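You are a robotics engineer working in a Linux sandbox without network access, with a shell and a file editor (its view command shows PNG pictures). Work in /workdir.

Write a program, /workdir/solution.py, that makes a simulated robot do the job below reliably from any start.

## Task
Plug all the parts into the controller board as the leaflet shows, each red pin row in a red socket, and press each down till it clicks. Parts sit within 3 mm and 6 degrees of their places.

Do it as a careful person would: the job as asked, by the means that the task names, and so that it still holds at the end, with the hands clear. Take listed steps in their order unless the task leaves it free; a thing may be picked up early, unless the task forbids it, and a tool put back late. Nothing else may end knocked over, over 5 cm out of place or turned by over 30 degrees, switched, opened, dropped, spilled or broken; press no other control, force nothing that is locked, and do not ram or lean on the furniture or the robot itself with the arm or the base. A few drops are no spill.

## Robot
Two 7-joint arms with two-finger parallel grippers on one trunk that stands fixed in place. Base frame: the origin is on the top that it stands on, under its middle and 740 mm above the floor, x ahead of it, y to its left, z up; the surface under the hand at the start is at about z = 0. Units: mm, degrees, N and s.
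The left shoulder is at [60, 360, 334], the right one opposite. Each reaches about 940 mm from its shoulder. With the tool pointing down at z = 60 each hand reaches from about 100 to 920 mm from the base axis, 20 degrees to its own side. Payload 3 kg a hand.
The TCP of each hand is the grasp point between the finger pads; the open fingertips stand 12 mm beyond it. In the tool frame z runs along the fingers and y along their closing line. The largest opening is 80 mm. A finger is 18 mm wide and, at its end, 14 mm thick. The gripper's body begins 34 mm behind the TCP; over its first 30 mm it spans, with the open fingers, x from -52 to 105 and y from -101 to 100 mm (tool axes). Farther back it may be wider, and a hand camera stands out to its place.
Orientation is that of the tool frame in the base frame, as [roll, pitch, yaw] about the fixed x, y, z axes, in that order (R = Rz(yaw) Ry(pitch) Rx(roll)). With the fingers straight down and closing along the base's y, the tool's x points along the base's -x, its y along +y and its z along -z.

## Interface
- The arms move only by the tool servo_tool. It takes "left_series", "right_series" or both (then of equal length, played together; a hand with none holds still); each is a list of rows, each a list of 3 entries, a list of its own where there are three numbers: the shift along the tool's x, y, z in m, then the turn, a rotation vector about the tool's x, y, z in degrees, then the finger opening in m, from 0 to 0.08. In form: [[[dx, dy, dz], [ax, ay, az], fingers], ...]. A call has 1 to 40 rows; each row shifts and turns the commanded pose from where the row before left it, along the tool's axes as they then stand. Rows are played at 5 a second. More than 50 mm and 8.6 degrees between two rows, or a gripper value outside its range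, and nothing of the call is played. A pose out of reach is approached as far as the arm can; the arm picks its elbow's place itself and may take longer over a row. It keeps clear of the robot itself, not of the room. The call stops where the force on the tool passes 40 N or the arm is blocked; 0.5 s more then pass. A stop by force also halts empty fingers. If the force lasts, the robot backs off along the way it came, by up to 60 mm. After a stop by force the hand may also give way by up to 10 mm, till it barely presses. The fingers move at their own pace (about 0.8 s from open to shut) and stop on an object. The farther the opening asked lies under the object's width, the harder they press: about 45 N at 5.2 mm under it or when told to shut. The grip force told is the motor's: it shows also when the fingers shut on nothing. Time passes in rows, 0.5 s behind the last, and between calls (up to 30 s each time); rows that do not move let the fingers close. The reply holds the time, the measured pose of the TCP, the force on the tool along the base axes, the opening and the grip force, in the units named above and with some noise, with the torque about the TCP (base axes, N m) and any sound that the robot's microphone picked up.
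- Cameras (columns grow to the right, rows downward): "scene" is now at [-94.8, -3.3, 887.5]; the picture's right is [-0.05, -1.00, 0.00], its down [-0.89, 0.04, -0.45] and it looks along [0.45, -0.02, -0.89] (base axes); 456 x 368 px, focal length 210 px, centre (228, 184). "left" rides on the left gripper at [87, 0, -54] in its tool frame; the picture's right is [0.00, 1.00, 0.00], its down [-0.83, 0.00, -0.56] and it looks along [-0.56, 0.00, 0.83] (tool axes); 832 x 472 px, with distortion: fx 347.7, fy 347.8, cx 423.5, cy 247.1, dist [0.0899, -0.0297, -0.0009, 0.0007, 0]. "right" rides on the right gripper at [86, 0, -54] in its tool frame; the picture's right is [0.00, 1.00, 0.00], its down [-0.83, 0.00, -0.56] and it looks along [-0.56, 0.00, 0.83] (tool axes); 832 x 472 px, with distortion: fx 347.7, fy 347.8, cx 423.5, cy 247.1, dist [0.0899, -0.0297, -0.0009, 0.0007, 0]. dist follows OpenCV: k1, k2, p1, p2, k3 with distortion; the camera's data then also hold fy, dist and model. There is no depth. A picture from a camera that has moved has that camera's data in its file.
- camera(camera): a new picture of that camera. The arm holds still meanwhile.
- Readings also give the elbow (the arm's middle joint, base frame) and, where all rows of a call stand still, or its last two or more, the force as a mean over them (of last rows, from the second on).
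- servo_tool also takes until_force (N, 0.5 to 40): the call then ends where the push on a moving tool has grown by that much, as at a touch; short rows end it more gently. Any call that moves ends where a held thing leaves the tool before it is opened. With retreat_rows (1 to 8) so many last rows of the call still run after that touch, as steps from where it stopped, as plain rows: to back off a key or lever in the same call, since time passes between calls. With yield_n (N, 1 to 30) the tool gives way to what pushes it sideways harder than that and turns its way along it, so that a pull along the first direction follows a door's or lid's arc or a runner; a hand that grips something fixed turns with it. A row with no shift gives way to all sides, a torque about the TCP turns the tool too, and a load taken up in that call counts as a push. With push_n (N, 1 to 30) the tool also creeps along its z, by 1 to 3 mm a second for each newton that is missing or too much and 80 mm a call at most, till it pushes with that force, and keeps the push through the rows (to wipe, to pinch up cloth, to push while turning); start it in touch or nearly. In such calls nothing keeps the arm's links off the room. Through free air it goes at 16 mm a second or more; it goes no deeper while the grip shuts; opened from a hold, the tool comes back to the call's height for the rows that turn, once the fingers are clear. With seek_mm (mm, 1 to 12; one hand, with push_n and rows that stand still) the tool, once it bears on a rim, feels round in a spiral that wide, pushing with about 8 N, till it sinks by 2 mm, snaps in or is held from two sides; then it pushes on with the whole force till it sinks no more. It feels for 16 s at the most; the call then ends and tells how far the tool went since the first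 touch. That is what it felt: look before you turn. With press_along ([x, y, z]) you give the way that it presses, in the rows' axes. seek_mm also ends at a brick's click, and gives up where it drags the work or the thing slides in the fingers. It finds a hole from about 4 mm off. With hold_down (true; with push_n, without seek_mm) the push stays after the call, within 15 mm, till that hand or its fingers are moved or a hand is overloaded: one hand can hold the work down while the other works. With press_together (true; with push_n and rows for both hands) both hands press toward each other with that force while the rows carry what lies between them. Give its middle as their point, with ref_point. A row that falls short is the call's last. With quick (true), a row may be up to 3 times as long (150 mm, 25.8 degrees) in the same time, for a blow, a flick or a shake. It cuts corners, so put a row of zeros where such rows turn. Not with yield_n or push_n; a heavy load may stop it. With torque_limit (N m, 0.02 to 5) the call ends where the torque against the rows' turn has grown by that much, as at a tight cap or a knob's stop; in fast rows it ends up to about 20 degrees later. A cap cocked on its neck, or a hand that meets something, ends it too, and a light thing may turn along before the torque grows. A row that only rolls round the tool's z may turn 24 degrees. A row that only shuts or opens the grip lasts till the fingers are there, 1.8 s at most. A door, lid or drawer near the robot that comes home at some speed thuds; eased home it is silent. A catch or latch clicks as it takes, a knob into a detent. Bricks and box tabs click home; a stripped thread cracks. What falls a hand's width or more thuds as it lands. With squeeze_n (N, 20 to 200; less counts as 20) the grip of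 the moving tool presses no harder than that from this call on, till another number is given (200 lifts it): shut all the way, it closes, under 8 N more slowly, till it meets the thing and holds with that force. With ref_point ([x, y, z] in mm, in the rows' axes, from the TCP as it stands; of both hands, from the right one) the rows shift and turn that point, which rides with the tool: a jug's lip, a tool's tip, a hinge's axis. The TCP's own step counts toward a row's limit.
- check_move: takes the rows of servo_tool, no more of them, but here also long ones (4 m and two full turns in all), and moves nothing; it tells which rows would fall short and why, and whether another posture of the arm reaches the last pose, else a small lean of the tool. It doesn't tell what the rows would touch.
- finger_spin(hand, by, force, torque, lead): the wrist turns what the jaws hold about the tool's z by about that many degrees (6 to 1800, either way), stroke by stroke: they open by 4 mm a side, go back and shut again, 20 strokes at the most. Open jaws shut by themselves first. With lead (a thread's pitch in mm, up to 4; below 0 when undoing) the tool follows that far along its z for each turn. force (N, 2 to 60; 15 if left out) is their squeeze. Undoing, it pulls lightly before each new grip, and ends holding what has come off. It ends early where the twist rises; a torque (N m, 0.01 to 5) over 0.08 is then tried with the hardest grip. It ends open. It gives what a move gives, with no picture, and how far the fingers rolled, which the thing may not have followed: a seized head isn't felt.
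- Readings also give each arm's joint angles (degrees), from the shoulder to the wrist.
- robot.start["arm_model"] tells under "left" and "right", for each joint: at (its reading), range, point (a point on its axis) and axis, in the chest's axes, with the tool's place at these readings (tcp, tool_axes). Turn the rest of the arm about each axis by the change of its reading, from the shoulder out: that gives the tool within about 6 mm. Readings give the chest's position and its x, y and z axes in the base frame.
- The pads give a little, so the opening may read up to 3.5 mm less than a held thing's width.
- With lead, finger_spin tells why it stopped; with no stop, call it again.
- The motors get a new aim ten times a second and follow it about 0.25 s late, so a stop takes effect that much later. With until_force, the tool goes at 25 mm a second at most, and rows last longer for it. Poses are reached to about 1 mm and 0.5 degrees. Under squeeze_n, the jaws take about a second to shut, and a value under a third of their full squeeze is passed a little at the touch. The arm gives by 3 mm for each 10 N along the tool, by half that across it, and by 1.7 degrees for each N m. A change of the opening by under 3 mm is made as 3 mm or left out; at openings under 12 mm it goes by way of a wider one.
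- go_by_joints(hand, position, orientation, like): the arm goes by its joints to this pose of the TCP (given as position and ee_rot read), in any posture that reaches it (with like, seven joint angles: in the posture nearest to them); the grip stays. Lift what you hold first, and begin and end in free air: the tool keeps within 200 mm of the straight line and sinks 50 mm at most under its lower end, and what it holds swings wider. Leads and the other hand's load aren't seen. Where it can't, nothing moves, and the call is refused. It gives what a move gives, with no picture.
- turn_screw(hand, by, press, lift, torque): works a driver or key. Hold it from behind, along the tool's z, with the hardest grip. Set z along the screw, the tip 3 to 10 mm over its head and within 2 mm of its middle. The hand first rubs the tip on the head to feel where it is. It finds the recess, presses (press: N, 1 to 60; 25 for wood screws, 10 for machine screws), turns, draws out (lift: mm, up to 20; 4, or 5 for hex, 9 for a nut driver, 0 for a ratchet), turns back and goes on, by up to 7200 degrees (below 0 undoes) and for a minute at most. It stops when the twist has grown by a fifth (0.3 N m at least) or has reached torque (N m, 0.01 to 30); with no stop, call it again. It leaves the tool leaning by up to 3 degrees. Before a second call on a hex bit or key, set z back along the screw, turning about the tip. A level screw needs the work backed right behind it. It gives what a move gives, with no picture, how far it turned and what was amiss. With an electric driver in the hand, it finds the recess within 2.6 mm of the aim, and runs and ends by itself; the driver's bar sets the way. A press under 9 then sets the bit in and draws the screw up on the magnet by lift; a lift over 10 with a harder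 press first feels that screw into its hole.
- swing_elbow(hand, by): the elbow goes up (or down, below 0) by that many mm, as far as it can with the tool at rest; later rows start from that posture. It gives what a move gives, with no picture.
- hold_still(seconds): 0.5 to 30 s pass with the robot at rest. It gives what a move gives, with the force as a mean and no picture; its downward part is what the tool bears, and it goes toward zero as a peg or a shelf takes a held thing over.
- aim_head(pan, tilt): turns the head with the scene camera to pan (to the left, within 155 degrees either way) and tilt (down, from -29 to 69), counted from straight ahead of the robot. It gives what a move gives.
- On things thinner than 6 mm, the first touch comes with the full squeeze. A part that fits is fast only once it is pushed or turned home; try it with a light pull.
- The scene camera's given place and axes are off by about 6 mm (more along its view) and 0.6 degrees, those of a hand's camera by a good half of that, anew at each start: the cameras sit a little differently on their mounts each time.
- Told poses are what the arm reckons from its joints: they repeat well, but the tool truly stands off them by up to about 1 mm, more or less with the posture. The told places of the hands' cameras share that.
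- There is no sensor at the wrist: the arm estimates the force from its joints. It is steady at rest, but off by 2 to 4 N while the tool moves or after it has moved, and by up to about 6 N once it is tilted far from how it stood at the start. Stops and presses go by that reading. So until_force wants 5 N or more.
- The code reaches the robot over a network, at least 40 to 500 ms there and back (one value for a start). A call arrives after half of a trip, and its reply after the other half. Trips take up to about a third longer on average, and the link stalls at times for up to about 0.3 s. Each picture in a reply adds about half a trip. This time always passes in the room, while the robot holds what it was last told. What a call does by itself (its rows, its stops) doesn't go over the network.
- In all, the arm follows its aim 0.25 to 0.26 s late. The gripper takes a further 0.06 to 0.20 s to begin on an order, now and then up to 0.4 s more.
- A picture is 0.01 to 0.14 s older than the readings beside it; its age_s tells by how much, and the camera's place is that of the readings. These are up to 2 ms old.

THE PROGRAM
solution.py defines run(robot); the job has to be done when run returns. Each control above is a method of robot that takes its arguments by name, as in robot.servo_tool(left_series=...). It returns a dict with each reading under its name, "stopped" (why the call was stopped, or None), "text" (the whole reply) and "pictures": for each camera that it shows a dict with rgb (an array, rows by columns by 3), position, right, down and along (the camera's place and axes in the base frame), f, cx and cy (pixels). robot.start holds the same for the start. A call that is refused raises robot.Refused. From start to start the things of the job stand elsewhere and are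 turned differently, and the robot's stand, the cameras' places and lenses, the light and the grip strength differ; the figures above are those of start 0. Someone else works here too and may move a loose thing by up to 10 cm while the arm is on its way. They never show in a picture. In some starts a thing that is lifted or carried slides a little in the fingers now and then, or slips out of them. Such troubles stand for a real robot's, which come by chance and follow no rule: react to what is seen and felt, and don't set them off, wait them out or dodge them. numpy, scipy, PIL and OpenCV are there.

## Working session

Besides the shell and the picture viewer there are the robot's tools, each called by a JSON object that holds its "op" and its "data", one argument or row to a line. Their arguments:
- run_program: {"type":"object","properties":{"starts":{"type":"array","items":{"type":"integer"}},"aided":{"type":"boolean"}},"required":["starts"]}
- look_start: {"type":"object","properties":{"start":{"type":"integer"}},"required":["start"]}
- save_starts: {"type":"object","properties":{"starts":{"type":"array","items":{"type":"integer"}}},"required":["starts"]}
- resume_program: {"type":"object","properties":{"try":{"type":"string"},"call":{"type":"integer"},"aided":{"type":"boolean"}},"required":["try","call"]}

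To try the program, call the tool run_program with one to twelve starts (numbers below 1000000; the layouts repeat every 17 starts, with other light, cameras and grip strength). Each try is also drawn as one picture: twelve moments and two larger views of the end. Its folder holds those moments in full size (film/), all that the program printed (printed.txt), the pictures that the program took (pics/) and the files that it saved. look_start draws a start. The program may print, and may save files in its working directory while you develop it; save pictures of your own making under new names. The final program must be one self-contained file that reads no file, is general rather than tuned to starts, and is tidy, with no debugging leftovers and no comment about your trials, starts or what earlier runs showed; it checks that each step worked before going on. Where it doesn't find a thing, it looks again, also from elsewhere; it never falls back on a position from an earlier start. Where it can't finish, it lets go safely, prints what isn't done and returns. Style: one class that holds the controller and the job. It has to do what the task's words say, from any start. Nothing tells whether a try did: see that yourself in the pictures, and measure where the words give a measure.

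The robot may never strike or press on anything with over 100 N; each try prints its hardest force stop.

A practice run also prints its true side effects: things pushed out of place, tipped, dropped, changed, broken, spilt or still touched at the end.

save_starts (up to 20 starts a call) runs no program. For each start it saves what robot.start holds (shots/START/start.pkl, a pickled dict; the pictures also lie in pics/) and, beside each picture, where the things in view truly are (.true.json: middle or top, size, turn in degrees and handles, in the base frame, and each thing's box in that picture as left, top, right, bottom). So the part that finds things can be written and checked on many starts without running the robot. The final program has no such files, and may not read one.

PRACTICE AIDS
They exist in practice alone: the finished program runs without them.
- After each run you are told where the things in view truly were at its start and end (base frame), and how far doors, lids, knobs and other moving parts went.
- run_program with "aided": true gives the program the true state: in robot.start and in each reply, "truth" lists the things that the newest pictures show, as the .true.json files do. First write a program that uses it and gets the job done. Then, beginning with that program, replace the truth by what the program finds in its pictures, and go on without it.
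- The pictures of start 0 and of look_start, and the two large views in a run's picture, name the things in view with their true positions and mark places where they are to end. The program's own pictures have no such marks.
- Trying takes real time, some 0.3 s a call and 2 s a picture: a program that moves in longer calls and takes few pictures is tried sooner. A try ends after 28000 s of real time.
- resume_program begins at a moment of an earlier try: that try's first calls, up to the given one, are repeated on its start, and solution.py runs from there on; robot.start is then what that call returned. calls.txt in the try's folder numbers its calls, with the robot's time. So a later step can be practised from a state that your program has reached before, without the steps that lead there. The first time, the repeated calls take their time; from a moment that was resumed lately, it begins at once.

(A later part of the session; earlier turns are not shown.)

```bash
cd /workdir && cat src/d_vision.py
```

```text
# ---------------------------------------------------------------------------------------------
# Seeing: a shape is drawn as a camera would see it and moved until drawing and picture agree
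# ---------------------------------------------------------------------------------------------
def told_pose(picture):
    u, _, v = np.linalg.svd(np.array([picture["right"], picture["down"], picture["along"]]).T)
    return pose(u @ v, picture["position"])


def read_lens(picture):
    """A camera's matrix, its distortion and the ray of each of its pixels."""
    height, width = picture["rgb"].shape[:2]
    K = np.array([[picture["f"], 0, picture["cx"]], [0, picture.get("fy", picture["f"]), picture["cy"]], [0, 0, 1]])
    dist = np.array(picture.get("dist", np.zeros(5)), float)
    flat = cv2.undistortPointsIter(grid(range(height), range(width))[:, None, ::-1].copy(), K, dist, None, None,
                                   (cv2.TERM_CRITERIA_COUNT, 20, 0)).reshape(height, width, 2)
    return Record(K=K, dist=dist, size=np.array([width, height]), light=np.zeros(3, np.float32),
                  rays=np.dstack([flat, np.ones((height, width))]).astype(np.float32))


def project(view, points):
    """Pixels (..., 2) of points in the base frame."""
    local = (points - view.pose[:3, 3].astype(points.dtype)) @ view.pose[:3, :3].astype(points.dtype)
    depth = np.maximum(local[..., 2], 1)
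    x, y = local[..., 0] / depth, local[..., 1] / depth
    (k1, k2, p1, p2, k3), K = view.lens.dist.tolist(), view.lens.K.tolist()
    r = np.minimum(x * x + y * y, 2.2)
    radial = 1 + r * (k1 + r * (k2 + r * k3))
    return np.stack([(x * radial + 2 * p1 * x * y + p2 * (r + 2 * x * x)) * K[0][0] + K[0][2],
                     (y * radial + p1 * (r + 2 * y * y) + 2 * p2 * x * y) * K[1][1] + K[1][2]], -1)


def blur(image, sigma):
    return cv2.GaussianBlur(image, (0, 0), sigma, borderType=cv2.BORDER_REPLICATE) if sigma else image


def spread(image, weight, sigma):
    """The image's local mean over the weighted pixels."""
    return (blur(image * weight[..., None], sigma) + 1e-4 * image) / (blur(weight, sigma) + 1e-4)[..., None]


def patch_of(view, low, high, scale, around, fine):
    """A piece of a picture, with `fine` rays to a pixel's side and the known things `around` drawn into it."""
    j, i = np.meshgrid(*(np.arange(n * fine, dtype=np.float32) for n in high - low))
    slant = lambda k: ((k % fine + 0.5) / fine - 0.5) / fine
    u, v = (j + 0.5) / fine - 0.5 + slant(i), (i + 0.5) / fine - 0.5 - slant(j)
    rays = cv2.remap(view.lens.rays, u + int(low[0]), v + int(low[1]), cv2.INTER_LINEAR,
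                     borderMode=cv2.BORDER_REPLICATE)
    window = np.s_[low[1]:high[1], low[0]:high[0]]
    patch = Record(view=view, low=low, fine=fine, window=window, image=view.image[window], rays=rays,
                   scale=scale, tones=None, layers={})
    around = joined((np.eye(4), around), (np.eye(4), view.robot))
    patch.hidden, face = draw(patch, around.boxes)
    colours = np.where(face >= 0, around.colour[face // 3], ANY)
    patch.expected = np.where(face % 3 == 2, colours, FLANKS[colours])
    return patch


def whole_picture(view, around):
    return patch_of(view, np.zeros(2, int), view.lens.size, view.lens.K[0, 0] / view.pose[2, 3], around, 1)


def cut(view, points, border, around, fine=2):
    """The piece of a picture that shows some points and a border (mm) round them, or None."""
    points = points.reshape(-1, 3)
    pixels = project(view, points)
    scale = view.lens.K[0, 0] / max((points.mean(0) - view.pose[:3, 3]) @ view.pose[:3, 2], 50)
    border = 4 + border * scale
    low = np.maximum(pixels.min(0) - border, 0).astype(int)
    high = np.minimum(pixels.max(0) + border + 1, view.lens.size).astype(int)
    return None if (high - low < 8).any() else patch_of(view, low, high, scale, around, fine)


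def cuts(views, points, border, around, fine=2):
    return [patch for patch in (cut(view, points, border, around, fine) for view in views) if patch]


def draw(patch, boxes):
    """The depth along each ray and the face that it meets: 3 x the box's index + the axis, or -1."""
    view, shape = patch.view, patch.rays.shape[:2]
    depth, face = np.full(shape, np.inf, np.float32), np.full(shape, -1, np.int32)
    points = corners(boxes)
    ahead = (points - view.pose[:3, 3]) @ view.pose[:3, 2]
    pixels = (project(view, points) - patch.low + 0.5) * patch.fine
    pad = 2 + 0.03 * np.ptp(pixels, axis=1).max(-1, keepdims=True) + 1e4 * (ahead.min(1, keepdims=True) < 5)
    low, high = (np.clip(p, 0, shape[::-1]).astype(int) for p in (pixels.min(1) - pad, pixels.max(1) + pad))
    axes = (boxes[:, :3] @ view.pose[:3, :3]).astype(np.float32)
    eye = np.einsum("nij,nj->ni", boxes[:, :3], view.pose[:3, 3] - boxes[:, 3]).astype(np.float32)
    half = boxes[:, 4].astype(np.float32)
    for k in np.nonzero((high > low).all(1) & (ahead.max(1) > 5))[0]:
        window = np.s_[low[k, 1]:high[k, 1], low[k, 0]:high[k, 0]]
        rays = patch.rays[window]
        slope = 1 / (axes[k] @ rays.reshape(-1, 3).T + np.float32(1e-9)).reshape((3,) + rays.shape[:2])
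        middle, reach = -eye[k, :, None, None] * slope, half[k, :, None, None] * np.abs(slope)
        enter = middle - reach
        t = enter.max(0)
        hit = (t < (middle + reach).min(0)) & (t < depth[window]) & (t > 5)
        np.copyto(depth[window], t, where=hit)
        np.copyto(face[window], 3 * k + (enter[1] == t) + 2 * ((enter[2] == t) & (enter[1] != t)), where=hit)
    return depth, face


def paint(patch, shape, T):
    """Draw a shape with each kind of face in the colour that the picture shows there."""
    size, fine = patch.image.shape[1::-1], patch.fine
    shrink = lambda a: cv2.resize(a.astype(np.float32), size, interpolation=cv2.INTER_AREA)
    grow = lambda a: cv2.resize(a, None, fx=fine, fy=fine, interpolation=cv2.INTER_NEAREST)
    depth, face = draw(patch, placed(T, shape.boxes))
    covered = (patch.hidden < depth - 1) & (face >= 0)
    label = np.where((face >= 0) & ~covered, shape.group[face // 3] * 3 + face % 3 + 1, 0)
    cover = shrink(label > 0)
    behind = spread(patch.image, (blur(cover, 1.0) < 0.1).astype(np.float32), 2.0)
    count, flat = np.maximum(np.bincount(label.ravel()), 1), label.ravel()
    colours, drawn = np.zeros((len(count), 3), np.float32), 0
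    for _ in range(3):
        miss = grow(patch.image - drawn).reshape(-1, 3)
        colours += np.stack([np.bincount(flat, c) for c in miss.T], -1) / count[:, None]
        colours[0] = 0
        drawn = blur(shrink(colours.take(label, 0)) + behind * (1 - cover)[..., None], 0.8)
    front = shrink(cv2.erode(np.where(label > 0, depth, 1e4), np.ones((4 * fine + 1,) * 2, np.uint8)))
    foreign = np.where(patch.expected == ANY, patch.hidden, np.inf)
    near = foreign.reshape(size[1], fine, size[0], fine).min((1, 3)) < front
    usable = (front < 2e3) & (blur(near.astype(np.float32) * (front < 2e3), 1.0) < 0.05)
    return Record(drawn=drawn, front=front, usable=usable, cover=cover, label=label, face=face, colours=colours)


def pull(patch, shape, T, smear):
    """The normal equations for a small move of the shape in its own frame."""
    view, art = patch.view, paint(patch, shape, T)
    drawn, use = blur(art.drawn, smear), art.usable
    miss = blur(patch.image, smear) - drawn
    miss -= spread(miss, use.astype(np.float32), 3 + 2 * smear)
    slope = np.stack(np.gradient(drawn, axis=(1, 0)), -1)[use]
    rays, front = view.lens.rays[patch.window][use], art.front[use][:, None]
    to_camera = inverse(view.pose) @ T
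    points = carry(inverse(to_camera), rays * front)
    flow = np.stack([to_camera[k, :3] - rays[:, k:k + 1] * to_camera[2, :3] for k in (0, 1)], 1)
    flow *= view.lens.K[0, 0] / front[..., None]
    J = slope @ np.concatenate([flow, np.cross(points[:, None], flow)], -1)
    miss = miss[use]
    tolerance = 0.02 + 0.6 * np.linalg.norm(slope, axis=(1, 2))
    weight = 1 / (tolerance ** 2 + (miss ** 2).sum(1))
    weighted = (J * weight[:, None, None]).reshape(-1, 6)
    return weighted.T @ J.reshape(-1, 6), -weighted.T @ miss.ravel()


def align(shape, patches, T, mm, degrees, axes=np.eye(3), smears=(1, 0.5, 0.5, 0, 0), expected=None):
    """Refine a shape's pose by its edges; mm and degrees tell how far off the expected pose may be."""
    expected = T if expected is None else expected
    into = axes.T @ expected[:3, :3]
    A = np.block([[into, -into @ np.cross(np.eye(3), shape.middle)], [np.zeros((3, 3)), into]])
    A = A * (5 / np.r_[np.broadcast_to(mm, 3), np.radians(np.broadcast_to(degrees, 3))])[:, None]
    for smear in smears:
        H, g = A.T @ A, -A.T @ A @ untwist(inverse(expected) @ T)
        for patch in patches:
            h, pulled = pull(patch, shape, T, smear)
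            H, g = H + h, g + pulled
        step = 1.25 * np.linalg.solve(H, g)
        T = T @ twist(step / max(1, np.linalg.norm(step[:3]) / 2.5, np.linalg.norm(step[3:]) / 0.15))
    return T


def even_light(patch, expected):
    """The patch's picture with the light's tint and the shadows taken out, as told by the ground."""
    plain, lens, clipped = expected <= COLOUR["foam"], patch.view.lens, patch.image > 0.97
    paints = PAINTS[expected * plain] + 0.02
    gain = np.log((patch.image + 0.02) / paints)
    gain += clipped * np.clip(gain[..., 1:2] + lens.light - lens.light[1] - gain, 0, 0.12)
    fits = plain & (np.ptp(gain - lens.light, axis=-1) < 0.35)
    usual = np.median(gain[fits], 0) if fits.sum() > 300 else lens.light
    if fits.sum() > 30000:
        lens.light = usual
    gain -= usual
    weight = (plain & (np.ptp(gain, axis=-1) < 0.15) & (np.abs(gain.mean(-1)) < 0.9)).astype(np.float32)
    small = cv2.resize(np.dstack([gain * weight[..., None], weight]), None, fx=0.25, fy=0.25,
                       interpolation=cv2.INTER_AREA)
    small = cv2.resize(blur(small, max(1, 1.5 * patch.scale)), expected.shape[::-1])
    light = np.exp(usual + small[..., :3] / (small[..., 3:] + 0.01))
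    return np.maximum((patch.image + 0.02) / light, paints * clipped) - 0.02


def evidence(patch, colours, smear=0.0):
    """For each of the colours and each pixel, how much likelier that colour is than what should be there."""
    likeness = likeness_table()
    if patch.tones is None:
        expected = patch.expected[::patch.fine, ::patch.fine]
        reach = np.ones((2 * int(0.8 * patch.scale + 1.5) + 1,) * 2, np.uint8)
        patch.tones = tone_bins(even_light(patch, expected))
        patch.usual = np.full(expected.shape, -2.3, np.float32)
        for k in np.unique(expected):
            usual = likeness[k].take(patch.tones)
            if k == COLOUR["foam"]:
                usual = np.maximum(usual, likeness[COLOUR["black"]].take(patch.tones) - 2)
            near = cv2.dilate((expected == k).astype(np.uint8), reach) > 0
            np.maximum(patch.usual, usual, out=patch.usual, where=near)
    key = (tuple(colours), smear)
    if key not in patch.layers:
        patch.layers[key] = np.array([blur(np.clip(likeness[k].take(patch.tones) - patch.usual, -3, 3),
                                           smear * patch.scale) for k in colours])
    return patch.layers[key]


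WAYS = sphere_points(240)


def point_count(shape):
    return 120 if shape.size.max() < 100 else 1200


def glimpse(shape, way):
    """Evenly spread points of a shape as it looks along one of WAYS: places, colours, area of each."""
    if way not in shape.glimpses:
        count, axes = point_count(shape), facing(WAYS[way])
        flat = corners(shape.boxes).reshape(-1, 3) @ axes
        steps = np.arange(5 * count)[:, None] * [0.7548777, 0.5698403, 0] % 1
        origins = (flat.min(0) + steps * np.ptp(flat, axis=0) - [0, 0, 1]) @ axes.T
        t, which = in_lots(lambda lot: np.stack(first_hit(lot, WAYS[way], shape.boxes), -1), origins, 700).T
        hit = np.nonzero(np.isfinite(t))[0]
        area = len(hit) / len(t) * np.ptp(flat, axis=0)[:2].prod() / count
        hit = np.resize(hit, count)
        shape.glimpses[way] = ((origins[hit] + t[hit, None] * WAYS[way]).astype(np.float32),
                               shape.tint[which[hit].astype(int)], area)
    return shape.glimpses[way]


def glimpses(shape, view, T):
    """For each of the poses T, the points of the shape that the camera sees, their colours and area."""
    toward = np.einsum("ni,nij->nj", carry(T, shape.middle[None])[:, 0] - view.pose[:3, 3], T[:, :3, :3])
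    ways, index = np.unique((toward @ WAYS.T).argmax(1), return_inverse=True)
    points, colours, area = (np.array(v)[index] for v in zip(*(glimpse(shape, way) for way in ways)))
    return carry(T.astype(np.float32), points), colours, area


def sighted(patch, points):
    """The rows and columns of points in a patch, and which of the points are in sight."""
    view, (height, width) = patch.view, patch.image.shape[:2]
    u, v = np.moveaxis(np.rint(project(view, points) - patch.low).astype(int), -1, 0)
    depth = (points - view.pose[:3, 3]) @ view.pose[:3, 2]
    inside = (u >= 0) & (v >= 0) & (u < width) & (v < height) & (depth > 20)
    u, v = u * inside, v * inside
    return v, u, inside & (depth < patch.hidden[v * patch.fine, u * patch.fine] + 1.5)


def rate(shape, patches, T, smear):
    """A quick score for each of many poses: the evidence under the shape's points, times their area."""
    def score(patch, poses):
        points, colours, area = glimpses(shape, patch.view, poses)
        v, u, seen = sighted(patch, points)
        return (evidence(patch, shape.palette, smear)[colours, v, u] * seen).sum(1) * area

    return in_lots(lambda poses: sum(score(patch, poses) for patch in patches), T, 150000 // point_count(shape))


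def climb(shape, patches, T, mm, degrees, smears, axes=np.eye(3), tries=40):
    """Improve each of the poses by ever smaller random steps along and about the axes; the best come first."""
    random = np.random.default_rng(0)
    steps = np.r_[np.broadcast_to(mm, 3), np.radians(np.broadcast_to(degrees, 3))]
    for k, smear in enumerate(smears):
        noise = random.normal(size=(len(T), tries, 6)) * steps * 0.65 ** k * (random.random((len(T), tries, 6)) < 0.6)
        noise[:, 0] = 0
        frame = pose(axes, carry(T, shape.middle[None]))
        trials = frame @ twist(noise.reshape(-1, 6)).reshape(len(T), tries, 4, 4) @ inverse(frame) @ T[:, None]
        scores = rate(shape, patches, trials.reshape(-1, 4, 4), smear).reshape(len(T), tries)
        order = np.argsort(-scores.max(1))
        T = trials[order, scores.argmax(1)[order]]
    return T


def distinct(kind, T, mm, degrees, count):
    """The first few of a part's poses that differ from all before them."""
    kept = []
    while len(T) and len(kept) < count:
        kept.append(T[0])
        off, turned = apart(T[:, None], T[0] @ kind.twins)
        T = T[((off > mm) | (turned > degrees)).all(1)]
    return np.array(kept)


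def judge(shape, patches, T):
    """A pose's full score, the mean evidence on the shape, the share of it in sight, and the spill round it."""
    score = area = whole = spill = rim = 1e-6
    for patch in patches:
        layers, fine = evidence(patch, shape.palette), patch.fine
        depth, face = draw(patch, placed(T, shape.boxes))
        v, u = np.nonzero((face >= 0) & (depth < patch.hidden + 1))
        each = 1 / (patch.scale * fine) ** 2
        score += layers[shape.tint[face[v, u] // 3], v // fine, u // fine].sum() * each
        area += len(v) * each
        _, colours, sizes = glimpses(shape, patch.view, T[None])
        whole += sizes[0] * colours.size
        away = cv2.distanceTransform((face[::fine, ::fine] < 0).astype(np.uint8), cv2.DIST_L2, 3)
        ring = (away > 1.5 + 0.7 * patch.scale) & (away < 1.5 + 3.5 * patch.scale)
        spill += np.maximum(layers[:, ring].max(0), 0).sum()
        rim += ring.sum()
    return Record(pose=T, score=score / len(patches), mean=score / area, seen=area / whole, spill=spill / rim)


def edge_match(shape, patches, T):
    """How much of the pictures' edges a drawing of the shape accounts for: in contrast times mm, and as a share."""
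    strength = lambda image: np.linalg.norm(np.gradient(image, axis=(0, 1)), axis=(0, 3))
    before = after = 1e-6
    for patch in patches:
        art, image = paint(patch, shape, T), blur(patch.image, 1.3)
        before += strength(image)[art.usable].sum() / patch.scale
        after += strength(image - blur(art.drawn, 1.3))[art.usable].sum() / patch.scale
    return (before - after) / len(patches), 1 - after / before


TURNS = (facing(sphere_points(90))[:, None] @ turn("z", np.arange(0, 360, 20))).reshape(-1, 3, 3)
HALF_TURNS = pose(np.array([np.eye(3), turn("z", 180), turn("x", 180), turn("y", 180)]))


def about(shape, T, moves):
    """The poses T with the shape moved about its own middle."""
    return (T[..., None, :, :] @ shift(*shape.middle) @ moves @ shift(*-shape.middle)).reshape(-1, 4, 4)


def middle_of(kind, T):
    return T[..., :3, :3] @ kind.shape.middle + T[..., :3, 3]


def rests(kind):
    """The poses in which a part can lie on a level floor at height 0, with its middle over the origin."""
    if kind.rests is None:
        weight = kind.hull[:, 4].prod(1) @ kind.hull[:, 3] / kind.hull[:, 4].prod(1).sum()
        faces, found = ConvexHull(corners(kind.hull).reshape(-1, 3)).equations, []
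        for face in faces:
            foot = weight - (face[:3] @ weight + face[3]) * face[:3]
            if (faces[:, :3] @ foot + faces[:, 3]).max() < 0.02 and all(
                    angle(face[:3] @ kind.twins[:, :3, :3], -T[2, :3]).min() > 4 for T in found):
                rot = facing(-face[:3]).T
                found.append(pose(rot, np.r_[-(rot @ kind.shape.middle)[:2], -face[3]]))
        kind.rests = np.array(found)
    return kind.rests


def floor_heights(points, ground):
    """The height of the ground under points (..., 2)."""
    above = np.concatenate([points, np.full(points.shape[:-1] + (1,), 100.0)], -1)
    return 100 - first_hit(above, -UP, ground)[0]


def grounded(kind, T, ground):
    """The pose raised or lowered a little, so that the part just rests on the ground."""
    points = corners(placed(T, kind.hull)).reshape(-1, 3)
    gaps = points[:, 2] - floor_heights(points[:, :2], ground)
    gap = gaps[gaps > -2.5].min(initial=9)
    return shift(z=-gap * (gap < 2.5)) @ T


LEVEL, FREE = ((6, 6, 1), (1.5, 1.5, 20)), (6, 20)


def refine(kind, patches, T, doubt, lead=0.0, expected=None):
    """Fit a part's edges. The lead is the evidence that its red row is on the side taken, not the other."""
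    smears = np.array([1.8, 1.5, 1.2, 0.8, 0.5, 0.3, 0, 0]) * patches[0].scale
    found = judge(kind.shape, patches, align(kind.shape, patches, T, *doubt, smears=smears, expected=expected))
    if len(kind.twins) == 1:
        flipped = judge(kind.shape, patches, found.pose @ HALF_TURNS[1])
        lead += found.score - flipped.score
        found = found if lead >= 0 else flipped
    found.lead, found.level = abs(lead), doubt is LEVEL
    found.edges, found.share = edge_match(kind.shape, patches, found.pose)
    return found


def credible(found):
    """Whether a fit rests on the part's edges, or on its colours where the picture shows hardly any."""
    return (found.edges > 3.5 and found.share > 0.13) or (found.mean > 1 and found.spill < 0.3 and found.seen > 0.5)


def alike(kind, T, before):
    """Of a part's poses that look the same, the nearest to an earlier one."""
    twins = T @ kind.twins
    return twins[apart(twins, before)[1].argmin()]


def search_level(kind, patches, spot, ground):
    """The likeliest poses of a part that lies flat near a spot, or is stuck upright into the foam."""
    shape, T = kind.shape, []
    for floor in np.unique(np.round(floor_heights(spot[:2] + grid((-9, 0, 9), (-9, 0, 9)), ground))):
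        T += list(shift(z=floor) @ rests(kind)) + [shift(*-shape.middle[:2], floor)] * int(abs(floor - FOAM) < 2)
    step = shape.size.max() / 8 + 1
    moves = grid((-step, 0, step), (-step, 0, step), np.arange(0, 360, 12))
    T = (pose(turn("z", moves[:, 2]), moves * [1, 1, 0] + [*spot[:2], 0])[:, None] @ np.array(T)).reshape(-1, 4, 4)
    T = distinct(kind, T[np.argsort(-rate(shape, patches, T, 1.5))], 9, 20, 30)
    T = climb(shape, patches, T, (step, step, 0), (0, 0, 7), (1.5, 0.7, 0.7, 0.3, 0.3), tries=24)
    return [refine(kind, patches, start, LEVEL) for start in distinct(kind, T, 4, 25, 3 * min(len(kind.twins), 3))]


def search_free(kind, patches, middles):
    """The likeliest poses, however turned, of a part whose middle lies near one of the given points."""
    shape = kind.shape
    T = (pose(TURNS, np.asarray(middles)[:, None]) @ shift(*-shape.middle)).reshape(-1, 4, 4)
    T = distinct(kind, T[np.argsort(-rate(shape, patches, T, 1.5))[:1500]], 6, 28, 24)
    T = climb(shape, patches, T, 2 + shape.size.max() / 20, 12, (1.5, 1.5, 0.7, 0.7))
    T = climb(shape, patches, about(shape, distinct(kind, T, 4, 20, 5), HALF_TURNS), 1.5, 7, (0.7, 0.7, 0.3, 0.3))
    return [refine(kind, patches, start, FREE) for start in distinct(kind, T, 3, 20, 3)]


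def best_resting(kind, found, ground):
    """The best of the found poses, by the pictures and by whether the ground would carry the part so."""
    score, edges = max(one.score for one in found), max(one.edges for one in found)
    for one in found:
        gaps = box_gaps(placed(one.pose, kind.hull), ground)
        in_foam = one.pose[2, 2] > 0.98 and one.pose[2, 3] > FOAM - 2
        sunk = -gaps[:kind.solid if in_foam else None].min()
        amiss = max(0, sunk - 1.2) + max(0, gaps.min() - 1.2)
        one.worth = (0.3 * one.score / max(score, 100) + 0.7 * one.edges / max(edges, 1)
                     - 0.05 * min(amiss, 8) - 0.05 * (not one.level) + 0.05 * in_foam)
    return max(found, key=lambda one: one.worth)


def search(kind, patches, spot, ground, guesses=()):
    """The likeliest pose of a part that lies near a spot."""
    found = search_level(kind, patches, spot, ground) + [refine(kind, patches, T, FREE) for T in guesses]
    middles = [spot, middle_of(kind, best_resting(kind, found, ground).pose) + 2 * UP]
    return best_resting(kind, found + search_free(kind, patches, middles), ground)
```

```bash
cd /workdir && cat src/e_grips.py src/f_motion.py
```

```text
# ---------------------------------------------------------------------------------------------
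# Choosing grips. Seven numbers make a grip: which pair of the part's faces, the angle of approach,
# the fingertips' place on the face, the air on each side of it, and two angles of skew.
# ---------------------------------------------------------------------------------------------
HOPELESS = 11.0
GRIP_STEPS = np.array([0, 12, 2.5, 2.5, 1.5, 6, 6])


def faces(kind):
    """The pairs of opposite faces that the fingers can close on, from either side."""
    if kind.faces is None:
        spots, found = np.arange(80)[:, None] * [0.7548777, 0.5698403] % 1 * 2 - 1, []
        core = box(kind.shape.middle * UP, [*2 * kind.hull[:, 4, :2].min(0), kind.shape.size[2]])
        for axis, solid in enumerate([kind.hull[:kind.solid]] * 2 + [np.array([core] * kind.solid)]):
            half, across = solid[:, 4, axis], np.delete(np.eye(3), axis, 0)
            points = (solid[:, 3:4] + spots @ across * solid[:, 4:]).reshape(-1, 3)
            for k in np.nonzero((half < 35) & [(np.abs(half[:k] - half[k]) > 0.6).all() for k in range(len(half))])[0]:
                areas = 4 * solid[:, 4].prod(1) / half * (np.abs(half - half[k]) < 0.6)
                wider = np.array([placed(shift(z=1000 * (h < half[k] + 0.6)), b[None])[0] for h, b in zip(half, solid)])
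                for y in (np.eye(3)[axis], -np.eye(3)[axis]):
                    frame = pose(np.stack([np.cross(y, -across[1]), y, -across[1]], -1), solid[k, 3])
                    found.append((frame, 2 * half[k], np.abs(across @ solid[k, 4]), points,
                                  np.repeat(areas / len(spots), len(spots)), wider, axis == 2 and kind.pins))
        kind.faces = [np.array(column) for column in zip(*found)]
    return kind.faces


def crowding(gaps):
    """What it costs to leave only such gaps (mm)."""
    return 2 * np.logaddexp(0, (1.5 - gaps) / 0.35) + 0.8 * np.exp(-np.maximum(gaps, 0) / 3)


def swept(width, opening):
    """The room that a hand takes as it comes in open and then shuts."""
    coming = hand_boxes(opening)
    return np.concatenate([coming[..., :6, :, :], placed(shift(z=-17), coming[..., :2, :, :]),
                           hand_boxes(width)[..., :4, :, :], swollen(coming[..., 6:, :, :], 1)], -3)


def grips_of(kind, numbers):
    """Grips (n, 7) as poses of the tool in the part's frame, with a cost for how poorly they hold."""
    frame, width, _, points, areas, wider, on_pins = (column[numbers[:, 0].astype(int)] for column in faces(kind))
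    _, lean, across, along, air, skew_x, skew_z = numbers.T
    reach = shift(across, 0, along) @ pose(turn("y", lean)) @ shift(z=-TIP)
    skew = shift(z=TIP) @ pose(turn("x", skew_x) @ turn("z", skew_z)) @ shift(z=-TIP)
    grips = Record(tool=frame @ reach, coming=frame @ reach @ skew,
                   width=width, opening=np.clip(width + 2 * air, 15, 80),
                   rough=2.5 * on_pins + (np.hypot(skew_x, skew_z) / 14) ** 2)
    x, _, z = np.moveaxis(carry(inverse(grips.tool), points), -1, 0)
    slant = (width / 2 * np.sin(np.radians(np.abs(skew_x))))[:, None]
    touch = areas * np.clip((np.minimum(9 - np.abs(x), 8.75 - slant - np.abs(z - 3.25)) - 0.6) / 1.6, 0, 1) + 1e-5
    mean = lambda values: (values * touch).sum(1) / touch.sum(1)
    grips.touch = np.einsum("np,npk->nk", touch, points) / touch.sum(1, keepdims=True)
    spreads = np.array([mean(z * z) - mean(z) ** 2, mean(x * x) - mean(x) ** 2]) + 0.15
    grips.wobble = 1 / spreads.sum(0)
    upset = np.radians([skew_x, skew_z]) / np.arctan2(np.sqrt(12 * spreads), width)
    grips.boxes = swept(width, grips.opening)
    grips.cost = (8 / touch.sum(1) + 1.5 * grips.wobble + grips.rough / 3 + (air / 16) ** 2 + 2 * (upset ** 2).sum(0)
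                  + crowding(box_gaps(placed(grips.tool, grips.boxes[:, 8:10]), wider, 6).min(1))
                  + crowding(box_gaps(placed(grips.coming, np.delete(grips.boxes, np.s_[8:12], 1)),
                                      kind.hull, 6).min(1) - 1))
    return grips


def some_of(grips, index):
    return Record(**{name: np.asarray(values)[index] for name, values in vars(grips).items()})


def bundled(grips):
    return Record(**{name: np.array([vars(grip)[name] for grip in grips]) for name in vars(grips[0])})


def hindrance(tools, grips, cost, obstacles):
    """A cost plus that of the obstacles round the tools. Callers raise these a little, as floors may be close."""
    hopeful = cost + grips.cost < 3 * HOPELESS
    boxes = placed(tools[hopeful], grips.boxes[hopeful])
    cost[hopeful] += crowding(box_gaps(boxes, obstacles, 7).min(-1))
    return cost + 1000 * ~hopeful


def firm(grips):
    """The cost of grips for anything more than putting a part somewhere else."""
    return grips.rough + grips.rough ** 3


def picking(T, obstacles, columns):
    """The cost of grips for lifting a part that lies at T, with the wrist well away from the arms' columns."""
    def cost(grips):
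        tools = shift(z=2) @ T @ grips.coming
        room = np.linalg.norm(carry(tools, [-210 * UP])[..., :2] - columns, axis=-1).min(1)
        strain = (angle(tools[:, :3, 2], -UP) / 36) ** 4 + (np.maximum(240 - room, 0) / 45) ** 2
        return hindrance(tools, grips, strain, obstacles)
    return cost


def seating(seats, obstacles):
    """The cost of grips for pressing a part into the best of its seats."""
    def cost(grips):
        tilt, lever = angle(grips.tool[:, :3, 2], -UP), np.linalg.norm(grips.touch[:, :2], axis=1)
        strain = ((tilt / 22) ** 2 + (tilt / 28) ** 4 + (lever / 6) ** 2 + 4 * grips.wobble + 2 * (grips.width < 6)
                  + firm(grips))
        return np.min([hindrance(seat @ grips.tool, grips, strain.copy(), obstacles)
                       for seat in shift(z=1.4) @ seats], 0)
    return cost


def passing(first, second):
    """The cost of having both grips on a part at once."""
    return crowding(box_gaps(placed(first.tool, first.boxes), placed(second.tool, second.boxes), 8).min(-1) - 0.8)


def own_cost(kind, numbers, costs):
    grips = grips_of(kind, numbers)
    return grips, grips.cost + sum(cost(grips) for cost in costs)


def fair_grips(kind, costs, random):
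    """A few hundred grips of all sorts that the list of costs allows."""
    face = random.integers(len(faces(kind)[0]), size=4000)
    place = random.uniform(-1, 1, (len(face), 2)) * np.minimum(faces(kind)[2][face] + 4, (14, 99))
    skews = random.uniform(-1, 1, (len(face), 2)) * (15, 45) * (random.random((len(face), 1)) < 0.4)
    air = random.uniform(3, 6, len(face)) + np.abs(skews[:, 1]) / 10
    numbers = np.column_stack([face, random.uniform(-180, 180, len(face)), place, air, skews])
    for k in range(12):
        cost = own_cost(kind, numbers, costs)[1]
        numbers, cost = numbers[np.argsort(cost)], np.sort(cost)
        keep = cost < max(cost[0] + 4, cost[40])
        if k > 1 and (cost[0] < 5 or cost[0] > 100 or k == 11):
            return random.permutation(numbers[keep])[:500] if cost[0] < 1.5 * HOPELESS else None
        for f in np.unique(numbers[:, 0]):
            keep[np.nonzero((numbers[:, 0] == f) & (cost < cost[0] + 100))[0][:8]] = True
        numbers = random.permutation(numbers[keep])[:500]
        steps = random.normal(size=(1500, 7)) * GRIP_STEPS * 1.3 * (random.random((1500, 7)) < 0.4)
        numbers = np.vstack([numbers, random.choice(numbers, len(steps)) + steps])


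def plan_grips(kind, demands, random, held=None):
    """Chains of grips, each passed on to the next and each judged by its list of costs; the best come first."""
    def chain_cost(chains):
        grips, costs = zip(*(own_cost(kind, chains[:, k], costs) for k, costs in enumerate(demands)))
        links = [held] * (held is not None) + list(grips)
        return sum(costs) + sum(passing(a, b) for a, b in zip(links, links[1:]))

    columns = [fair_grips(kind, costs, random) for costs in demands]
    if any(column is None for column in columns):
        return []
    chains = np.stack([random.choice(column, 1500 * len(demands)) for column in columns], 1)
    chains = chains[np.argsort(chain_cost(chains))]
    styles = np.unique(np.round(chains[..., :2] / [1, 90]).reshape(len(chains), -1), axis=0, return_index=True)[1]
    chains, rounds = chains[np.sort(styles)[:30]], 8 + 6 * len(demands)
    for k in range(rounds):
        steps = random.normal(size=(len(chains), 20) + chains.shape[1:]) * GRIP_STEPS * 0.13 ** (k / rounds)
        trials = chains[:, None] + steps * (random.random(steps.shape) < 0.5 / len(demands) ** 0.7)
        trials[:, 0], trials[:, 1::2, :, 5:] = chains, chains[:, None, :, 5:] * 0.7
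        costs = chain_cost(trials.reshape((-1,) + chains.shape[1:])).reshape(trials.shape[:2])
        order = np.argsort(costs.min(1))[:max(28 - 2 * k, 12)]
        chains, costs = trials[order, costs.argmin(1)[order]], costs.min(1)[order]
    return [Record(cost=cost, grips=[some_of(grips_of(kind, chain), k) for k in range(len(chain))])
            for chain, cost in zip(chains, costs) if cost < HOPELESS]
HANDS = ("left", "right")
OTHER = {"left": "right", "right": "left"}
SIDE = {"left": 1, "right": -1}


class Assembler:
    """Drives the two arms and plugs the kit's parts into the controller board."""

    def __init__(self, robot):
        self.robot = robot
        self.reading = robot.start
        self.arms = {hand: read_arm(robot.start, hand) for hand in HANDS}
        self.stand, self.barred = stand_boxes(self.arms, 70, 18), stand_boxes(self.arms, 102, 40)
        self.aim = {hand: self.tool(hand) for hand in HANDS}
        self.asked = {hand: robot.start[hand + "_width"] for hand in HANDS}
        self.held = dict.fromkeys(HANDS)
        self.lens = {hand: read_lens(robot.start["pictures"][hand]) for hand in HANDS}
        self.mount = {hand: inverse(self.tool(hand)) @ told_pose(robot.start["pictures"][hand]) for hand in HANDS}
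        self.board = self.mat = self.leaflet = None
        self.clutter = np.zeros((0, 5, 3))
        self.parts, self.empty = [], []
        self.clicks = 0
        self.random = np.random.default_rng(0)

    # ----- readings and plain moves -----

    def tool(self, hand):
        rot = Rotation.from_euler("xyz", self.reading[hand + "_ee_rot"], degrees=True).as_matrix()
        return pose(rot, self.reading[hand + "_position"])

    def joints(self, hand):
        return np.array(self.reading[hand + "_joint angles"], float)

    def width(self, hand):
        return self.reading[hand + "_width"]

    def force(self, hand):
        return np.array(self.reading[hand + "_force"], float)

    def listen(self, reply):
        self.clicks += bool(re.search(r"heard:.*(snap|click)", reply["text"]))
        return reply

    def moved(self, hand, reply, goal):
        """Take in the reply to a move; tells whether the tool got to the goal, give or take its load."""
        self.reading = self.listen(reply)
        slack = 5 + 0.4 * np.linalg.norm(self.force(hand))
        arrived = not reply["stopped"] and apart(self.tool(hand), goal)[0] < slack
        self.aim[hand] = goal if arrived else self.tool(hand)
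        need("left the tool" not in (reply["stopped"] or ""), "it slips out of the fingers")
        return arrived

    def glide(self, hand, *stations, pace=25.0, rest=0, **options):
        """Lead the tool in straight lines through the poses; tells whether it got there."""
        rows, here, fingers = [], self.aim[hand], float(np.clip(self.asked[hand], 0, 80)) / 1000
        for there in stations:
            way, spin = there[:3, 3] - here[:3, 3], untwist(inverse(here) @ there)[3:]
            count = int(max(np.linalg.norm(way) / pace, np.degrees(np.linalg.norm(spin)) / 7)) + 1
            for _ in range(count):
                step = here[:3, :3].T @ way / count
                here = here @ twist(np.r_[step, spin / count])
                rows.append(([(step / 1000).tolist(), np.degrees(spin / count).tolist(), fingers], here))
        rows += [([[0, 0, 0], [0, 0, 0], fingers], here)] * rest
        for first in range(0, len(rows), 40):
            series, poses = zip(*rows[first:first + 40])
            if not self.moved(hand, self.robot.servo_tool(**{hand + "_series": list(series)}, **options), poses[-1]):
                return False
        return True

    def fingers(self, hand, opening):
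        self.asked[hand] = opening
        self.glide(hand, rest=1)

    def swing(self, hand, q):
        """Move by the joints to a posture; where the robot declines, in shorter moves."""
        goal = arm_shape(self.arms[hand], q[None])[0][0]
        try:
            reply = self.robot.go_by_joints(
                hand=hand, position=goal[:3, 3].tolist(), like=q.tolist(),
                orientation=Rotation.from_matrix(goal[:3, :3]).as_euler("xyz", degrees=True).tolist())
        except self.robot.Refused:
            if np.abs(q - self.joints(hand)).max() < 20:
                return self.glide(hand, goal, pace=15)
            way = np.linspace(self.joints(hand), q, 4)[1:]
            return all(self.swing(hand, p) and np.abs(p - self.joints(hand))[3:].max() < 12 for p in way)
        return self.moved(hand, reply, goal)

    # ----- room to move -----

    def load(self, hand, opening=None):
        """The boxes that ride with a tool, in its frame."""
        boxes = hand_boxes(self.width(hand) if opening is None else opening)
        part = self.held[hand]
        return boxes if part is None else np.vstack([boxes, placed(part.grip, part.kind.hull)])

    def spacing(self, hand, q, load, other):
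        """The gap (mm) that each of the postures q (n, 7) leaves to the other arm in its posture `other`."""
        tools, balls = arm_shape(self.arms[hand], q)
        other_tool, other_balls = arm_shape(self.arms[OTHER[hand]], other[None])
        boxes, other_boxes = placed(tools, load), placed(other_tool, self.load(OTHER[hand]))
        spans = np.linalg.norm(balls[:, :, None] - other_balls[:, None], axis=-1) - ARM_RADII
        gaps = [spans, point_gaps(balls, other_boxes), point_gaps(other_balls, boxes)]
        links = np.min([(gap.min(-1) - ARM_RADII).min(-1) for gap in gaps], 0)
        return np.minimum(links - 12, box_gaps(boxes, other_boxes, 50).min(-1))

    def room(self, hand, q, load, scenery, other=None):
        """The least gap that each of the postures leaves; the other arm is at rest unless told otherwise."""
        tools, balls = arm_shape(self.arms[hand], q)
        boxes = placed(tools, load)
        own = [0, 1, 2, 3, 6, 7]
        gaps = [box_gaps(boxes, np.vstack([scenery, self.barred])),
                (point_gaps(balls[:, 2:], scenery).min(-1) - ARM_RADII[2:]) / 2,
                point_gaps(balls[:, 8:], self.stand).min(-1) - ARM_RADII[8:],
                point_gaps(balls[:, own], boxes).min(-1) - ARM_RADII[own]]
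        other = self.rest_posture(OTHER[hand]) if other is None else other
        return np.min([gap.min(-1) for gap in gaps] + [self.spacing(hand, q, load, other)], 0)

    def postures(self, hand, tools, load, scenery, gap, other=None):
        """The best posture for each tool pose, and its cost (infinite where there is none)."""
        arm = self.arms[hand]
        q, index = solve_arm(arm, tools)
        cost = awkwardness(arm, q) + np.abs(q - self.joints(hand)).max(-1) / 45
        best, least = np.zeros((len(tools), 7)), np.full(len(tools), np.inf)
        for _ in range(4):
            order = np.lexsort((cost, index))
            tried = order[np.unique(index[order], return_index=True)[1]]
            tried = tried[np.isfinite(cost[tried])]
            if not len(tried):
                break
            free = self.room(hand, q[tried], load, scenery, other) >= gap
            best[index[tried[free]]], least[index[tried[free]]] = q[tried[free]], cost[tried[free]]
            last = np.zeros((len(tools), 7))
            last[index[tried]] = q[tried]
            cost[np.isfinite(least[index]) | (np.abs(q - last[index]).max(-1) < 15)] = np.inf
        return best, least

    def route(self, hand, goal):
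        """Postures to pass on the way to the goal, so that each swing between them is clear."""
        arm, load, scenery = self.arms[hand], self.load(hand), self.scenery()
        start, other = self.joints(hand), self.joints(OTHER[hand])

        def clear(a, b):
            share = np.linspace(0, 1, int(np.abs(b - a).max() / 2) + 4)[:, None]
            q = a + share * (b - a)
            at = arm_shape(arm, q)[0][:, :3, 3]
            if (np.linalg.norm(at - at[0] - share * (at[-1] - at[0]), axis=1).max() > 170
                    or at[:, 2].min() < min(at[0, 2], at[-1, 2]) - 40):
                return False
            gaps = self.room(hand, q, load, scenery, other)
            ends = np.linalg.norm(at - at[[0, -1], None], axis=-1) * 0.15 + gaps[[0, -1], None] - 2
            return (gaps >= np.minimum(ends.min(0), 14)).all()

        if clear(start, goal):
            return [goal]
        nodes = [start, goal]
        for end in (start, goal):
            T = arm_shape(arm, end[None])[0][0]
            for away in (shift(z=60) @ T, shift(z=150) @ T, shift(-40, 0, 260) @ T, T @ shift(z=-70),
                         shift(0, 120 * SIDE[hand], 80) @ T):
                path = follow(arm, end, away)
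                nodes += [] if path is None else [path[-1]]
            nodes.append(np.r_[self.rest_posture(hand)[:6], end[6]])
        nodes.append((start + goal) / 2)
        blocked, passed = set(), set()
        for attempt in range(3):
            q = np.array(nodes)
            free = self.room(hand, q, load, scenery, other) > 5
            free[:2] = True
            times = np.abs(q[:, None] - q).max(-1) / 45 + 1.2
            while True:
                graph = times * (free[:, None] & free)
                for a, b in blocked:
                    graph[a, b] = graph[b, a] = 0
                before = dijkstra(graph, indices=0, return_predecessors=True)[1]
                if before[1] < 0 or len(blocked) > 120 * (attempt + 1):
                    break
                chain = [1]
                while chain[0]:
                    chain.insert(0, before[chain[0]])
                for leg in zip(chain, chain[1:]):
                    if leg not in passed:
                        (passed if clear(*q[list(leg)]) else blocked).add(leg)
                        if leg in blocked:
                            break
                else:
                    return list(q[chain[1:]])
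            share = self.random.random((25, 1))
            extra = start + share * (goal - start) + self.random.normal(0, 25, (25, 7)) - [0, 20, 0, 0, 0, 0, 0]
            nodes += list(np.clip(extra, arm.range[:, 0] + 12, arm.range[:, 1] - 12))
        return None

    def rest_posture(self, hand):
        """Drawn up and back over the arm's own side, with the wrist's roll left as it is."""
        walls = NOTHING.boxes if self.mat is None else placed(self.mat, FENCES[1:])
        outward = np.clip((point_gaps(self.arms[hand].shoulder[None], walls).min() - 165) / 6, 0, 12)
        return np.array([-outward, -45, 0, 125, 0, 85, self.joints(hand)[6].clip(-170, 90)])

    def travel(self, hand, goal, other_stays=False):
        """Take the arm to a posture, after sending the other arm out of the way if need be."""
        other = OTHER[hand]
        if np.abs(goal - self.joints(hand)).max() < 0.3:
            return True
        for attempt in range(int(other_stays), 3):
            fits = attempt or self.spacing(hand, goal[None], self.load(hand), self.joints(other))[0] > 40
            way = self.route(hand, goal) if fits else None
            if way is not None and all(self.swing(hand, q) for q in way):
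                return True
            if attempt == 0:
                self.travel(other, self.rest_posture(other), other_stays=True)
            elif attempt == 1 and self.tool(hand)[2, 3] < 200:
                self.glide(hand, shift(z=70) @ self.aim[hand], pace=5, until_force=12)
        return False

    def stances(self, hand, starts, ends, load):
        """Postures at the tool poses `starts` from which it can go straight on to `ends`, and their costs."""
        arm, scenery = self.arms[hand], self.scenery()
        q, cost = self.postures(hand, starts, load, scenery, 4)
        for k in np.nonzero(np.isfinite(cost))[0]:
            path = follow(arm, q[k], ends[k])
            free = path is not None and self.room(hand, path[-1:], PALM[-1:], scenery)[0] > 3
            cost[k] = cost[k] + awkwardness(arm, path[-1]) if free else np.inf
        return q, cost
```

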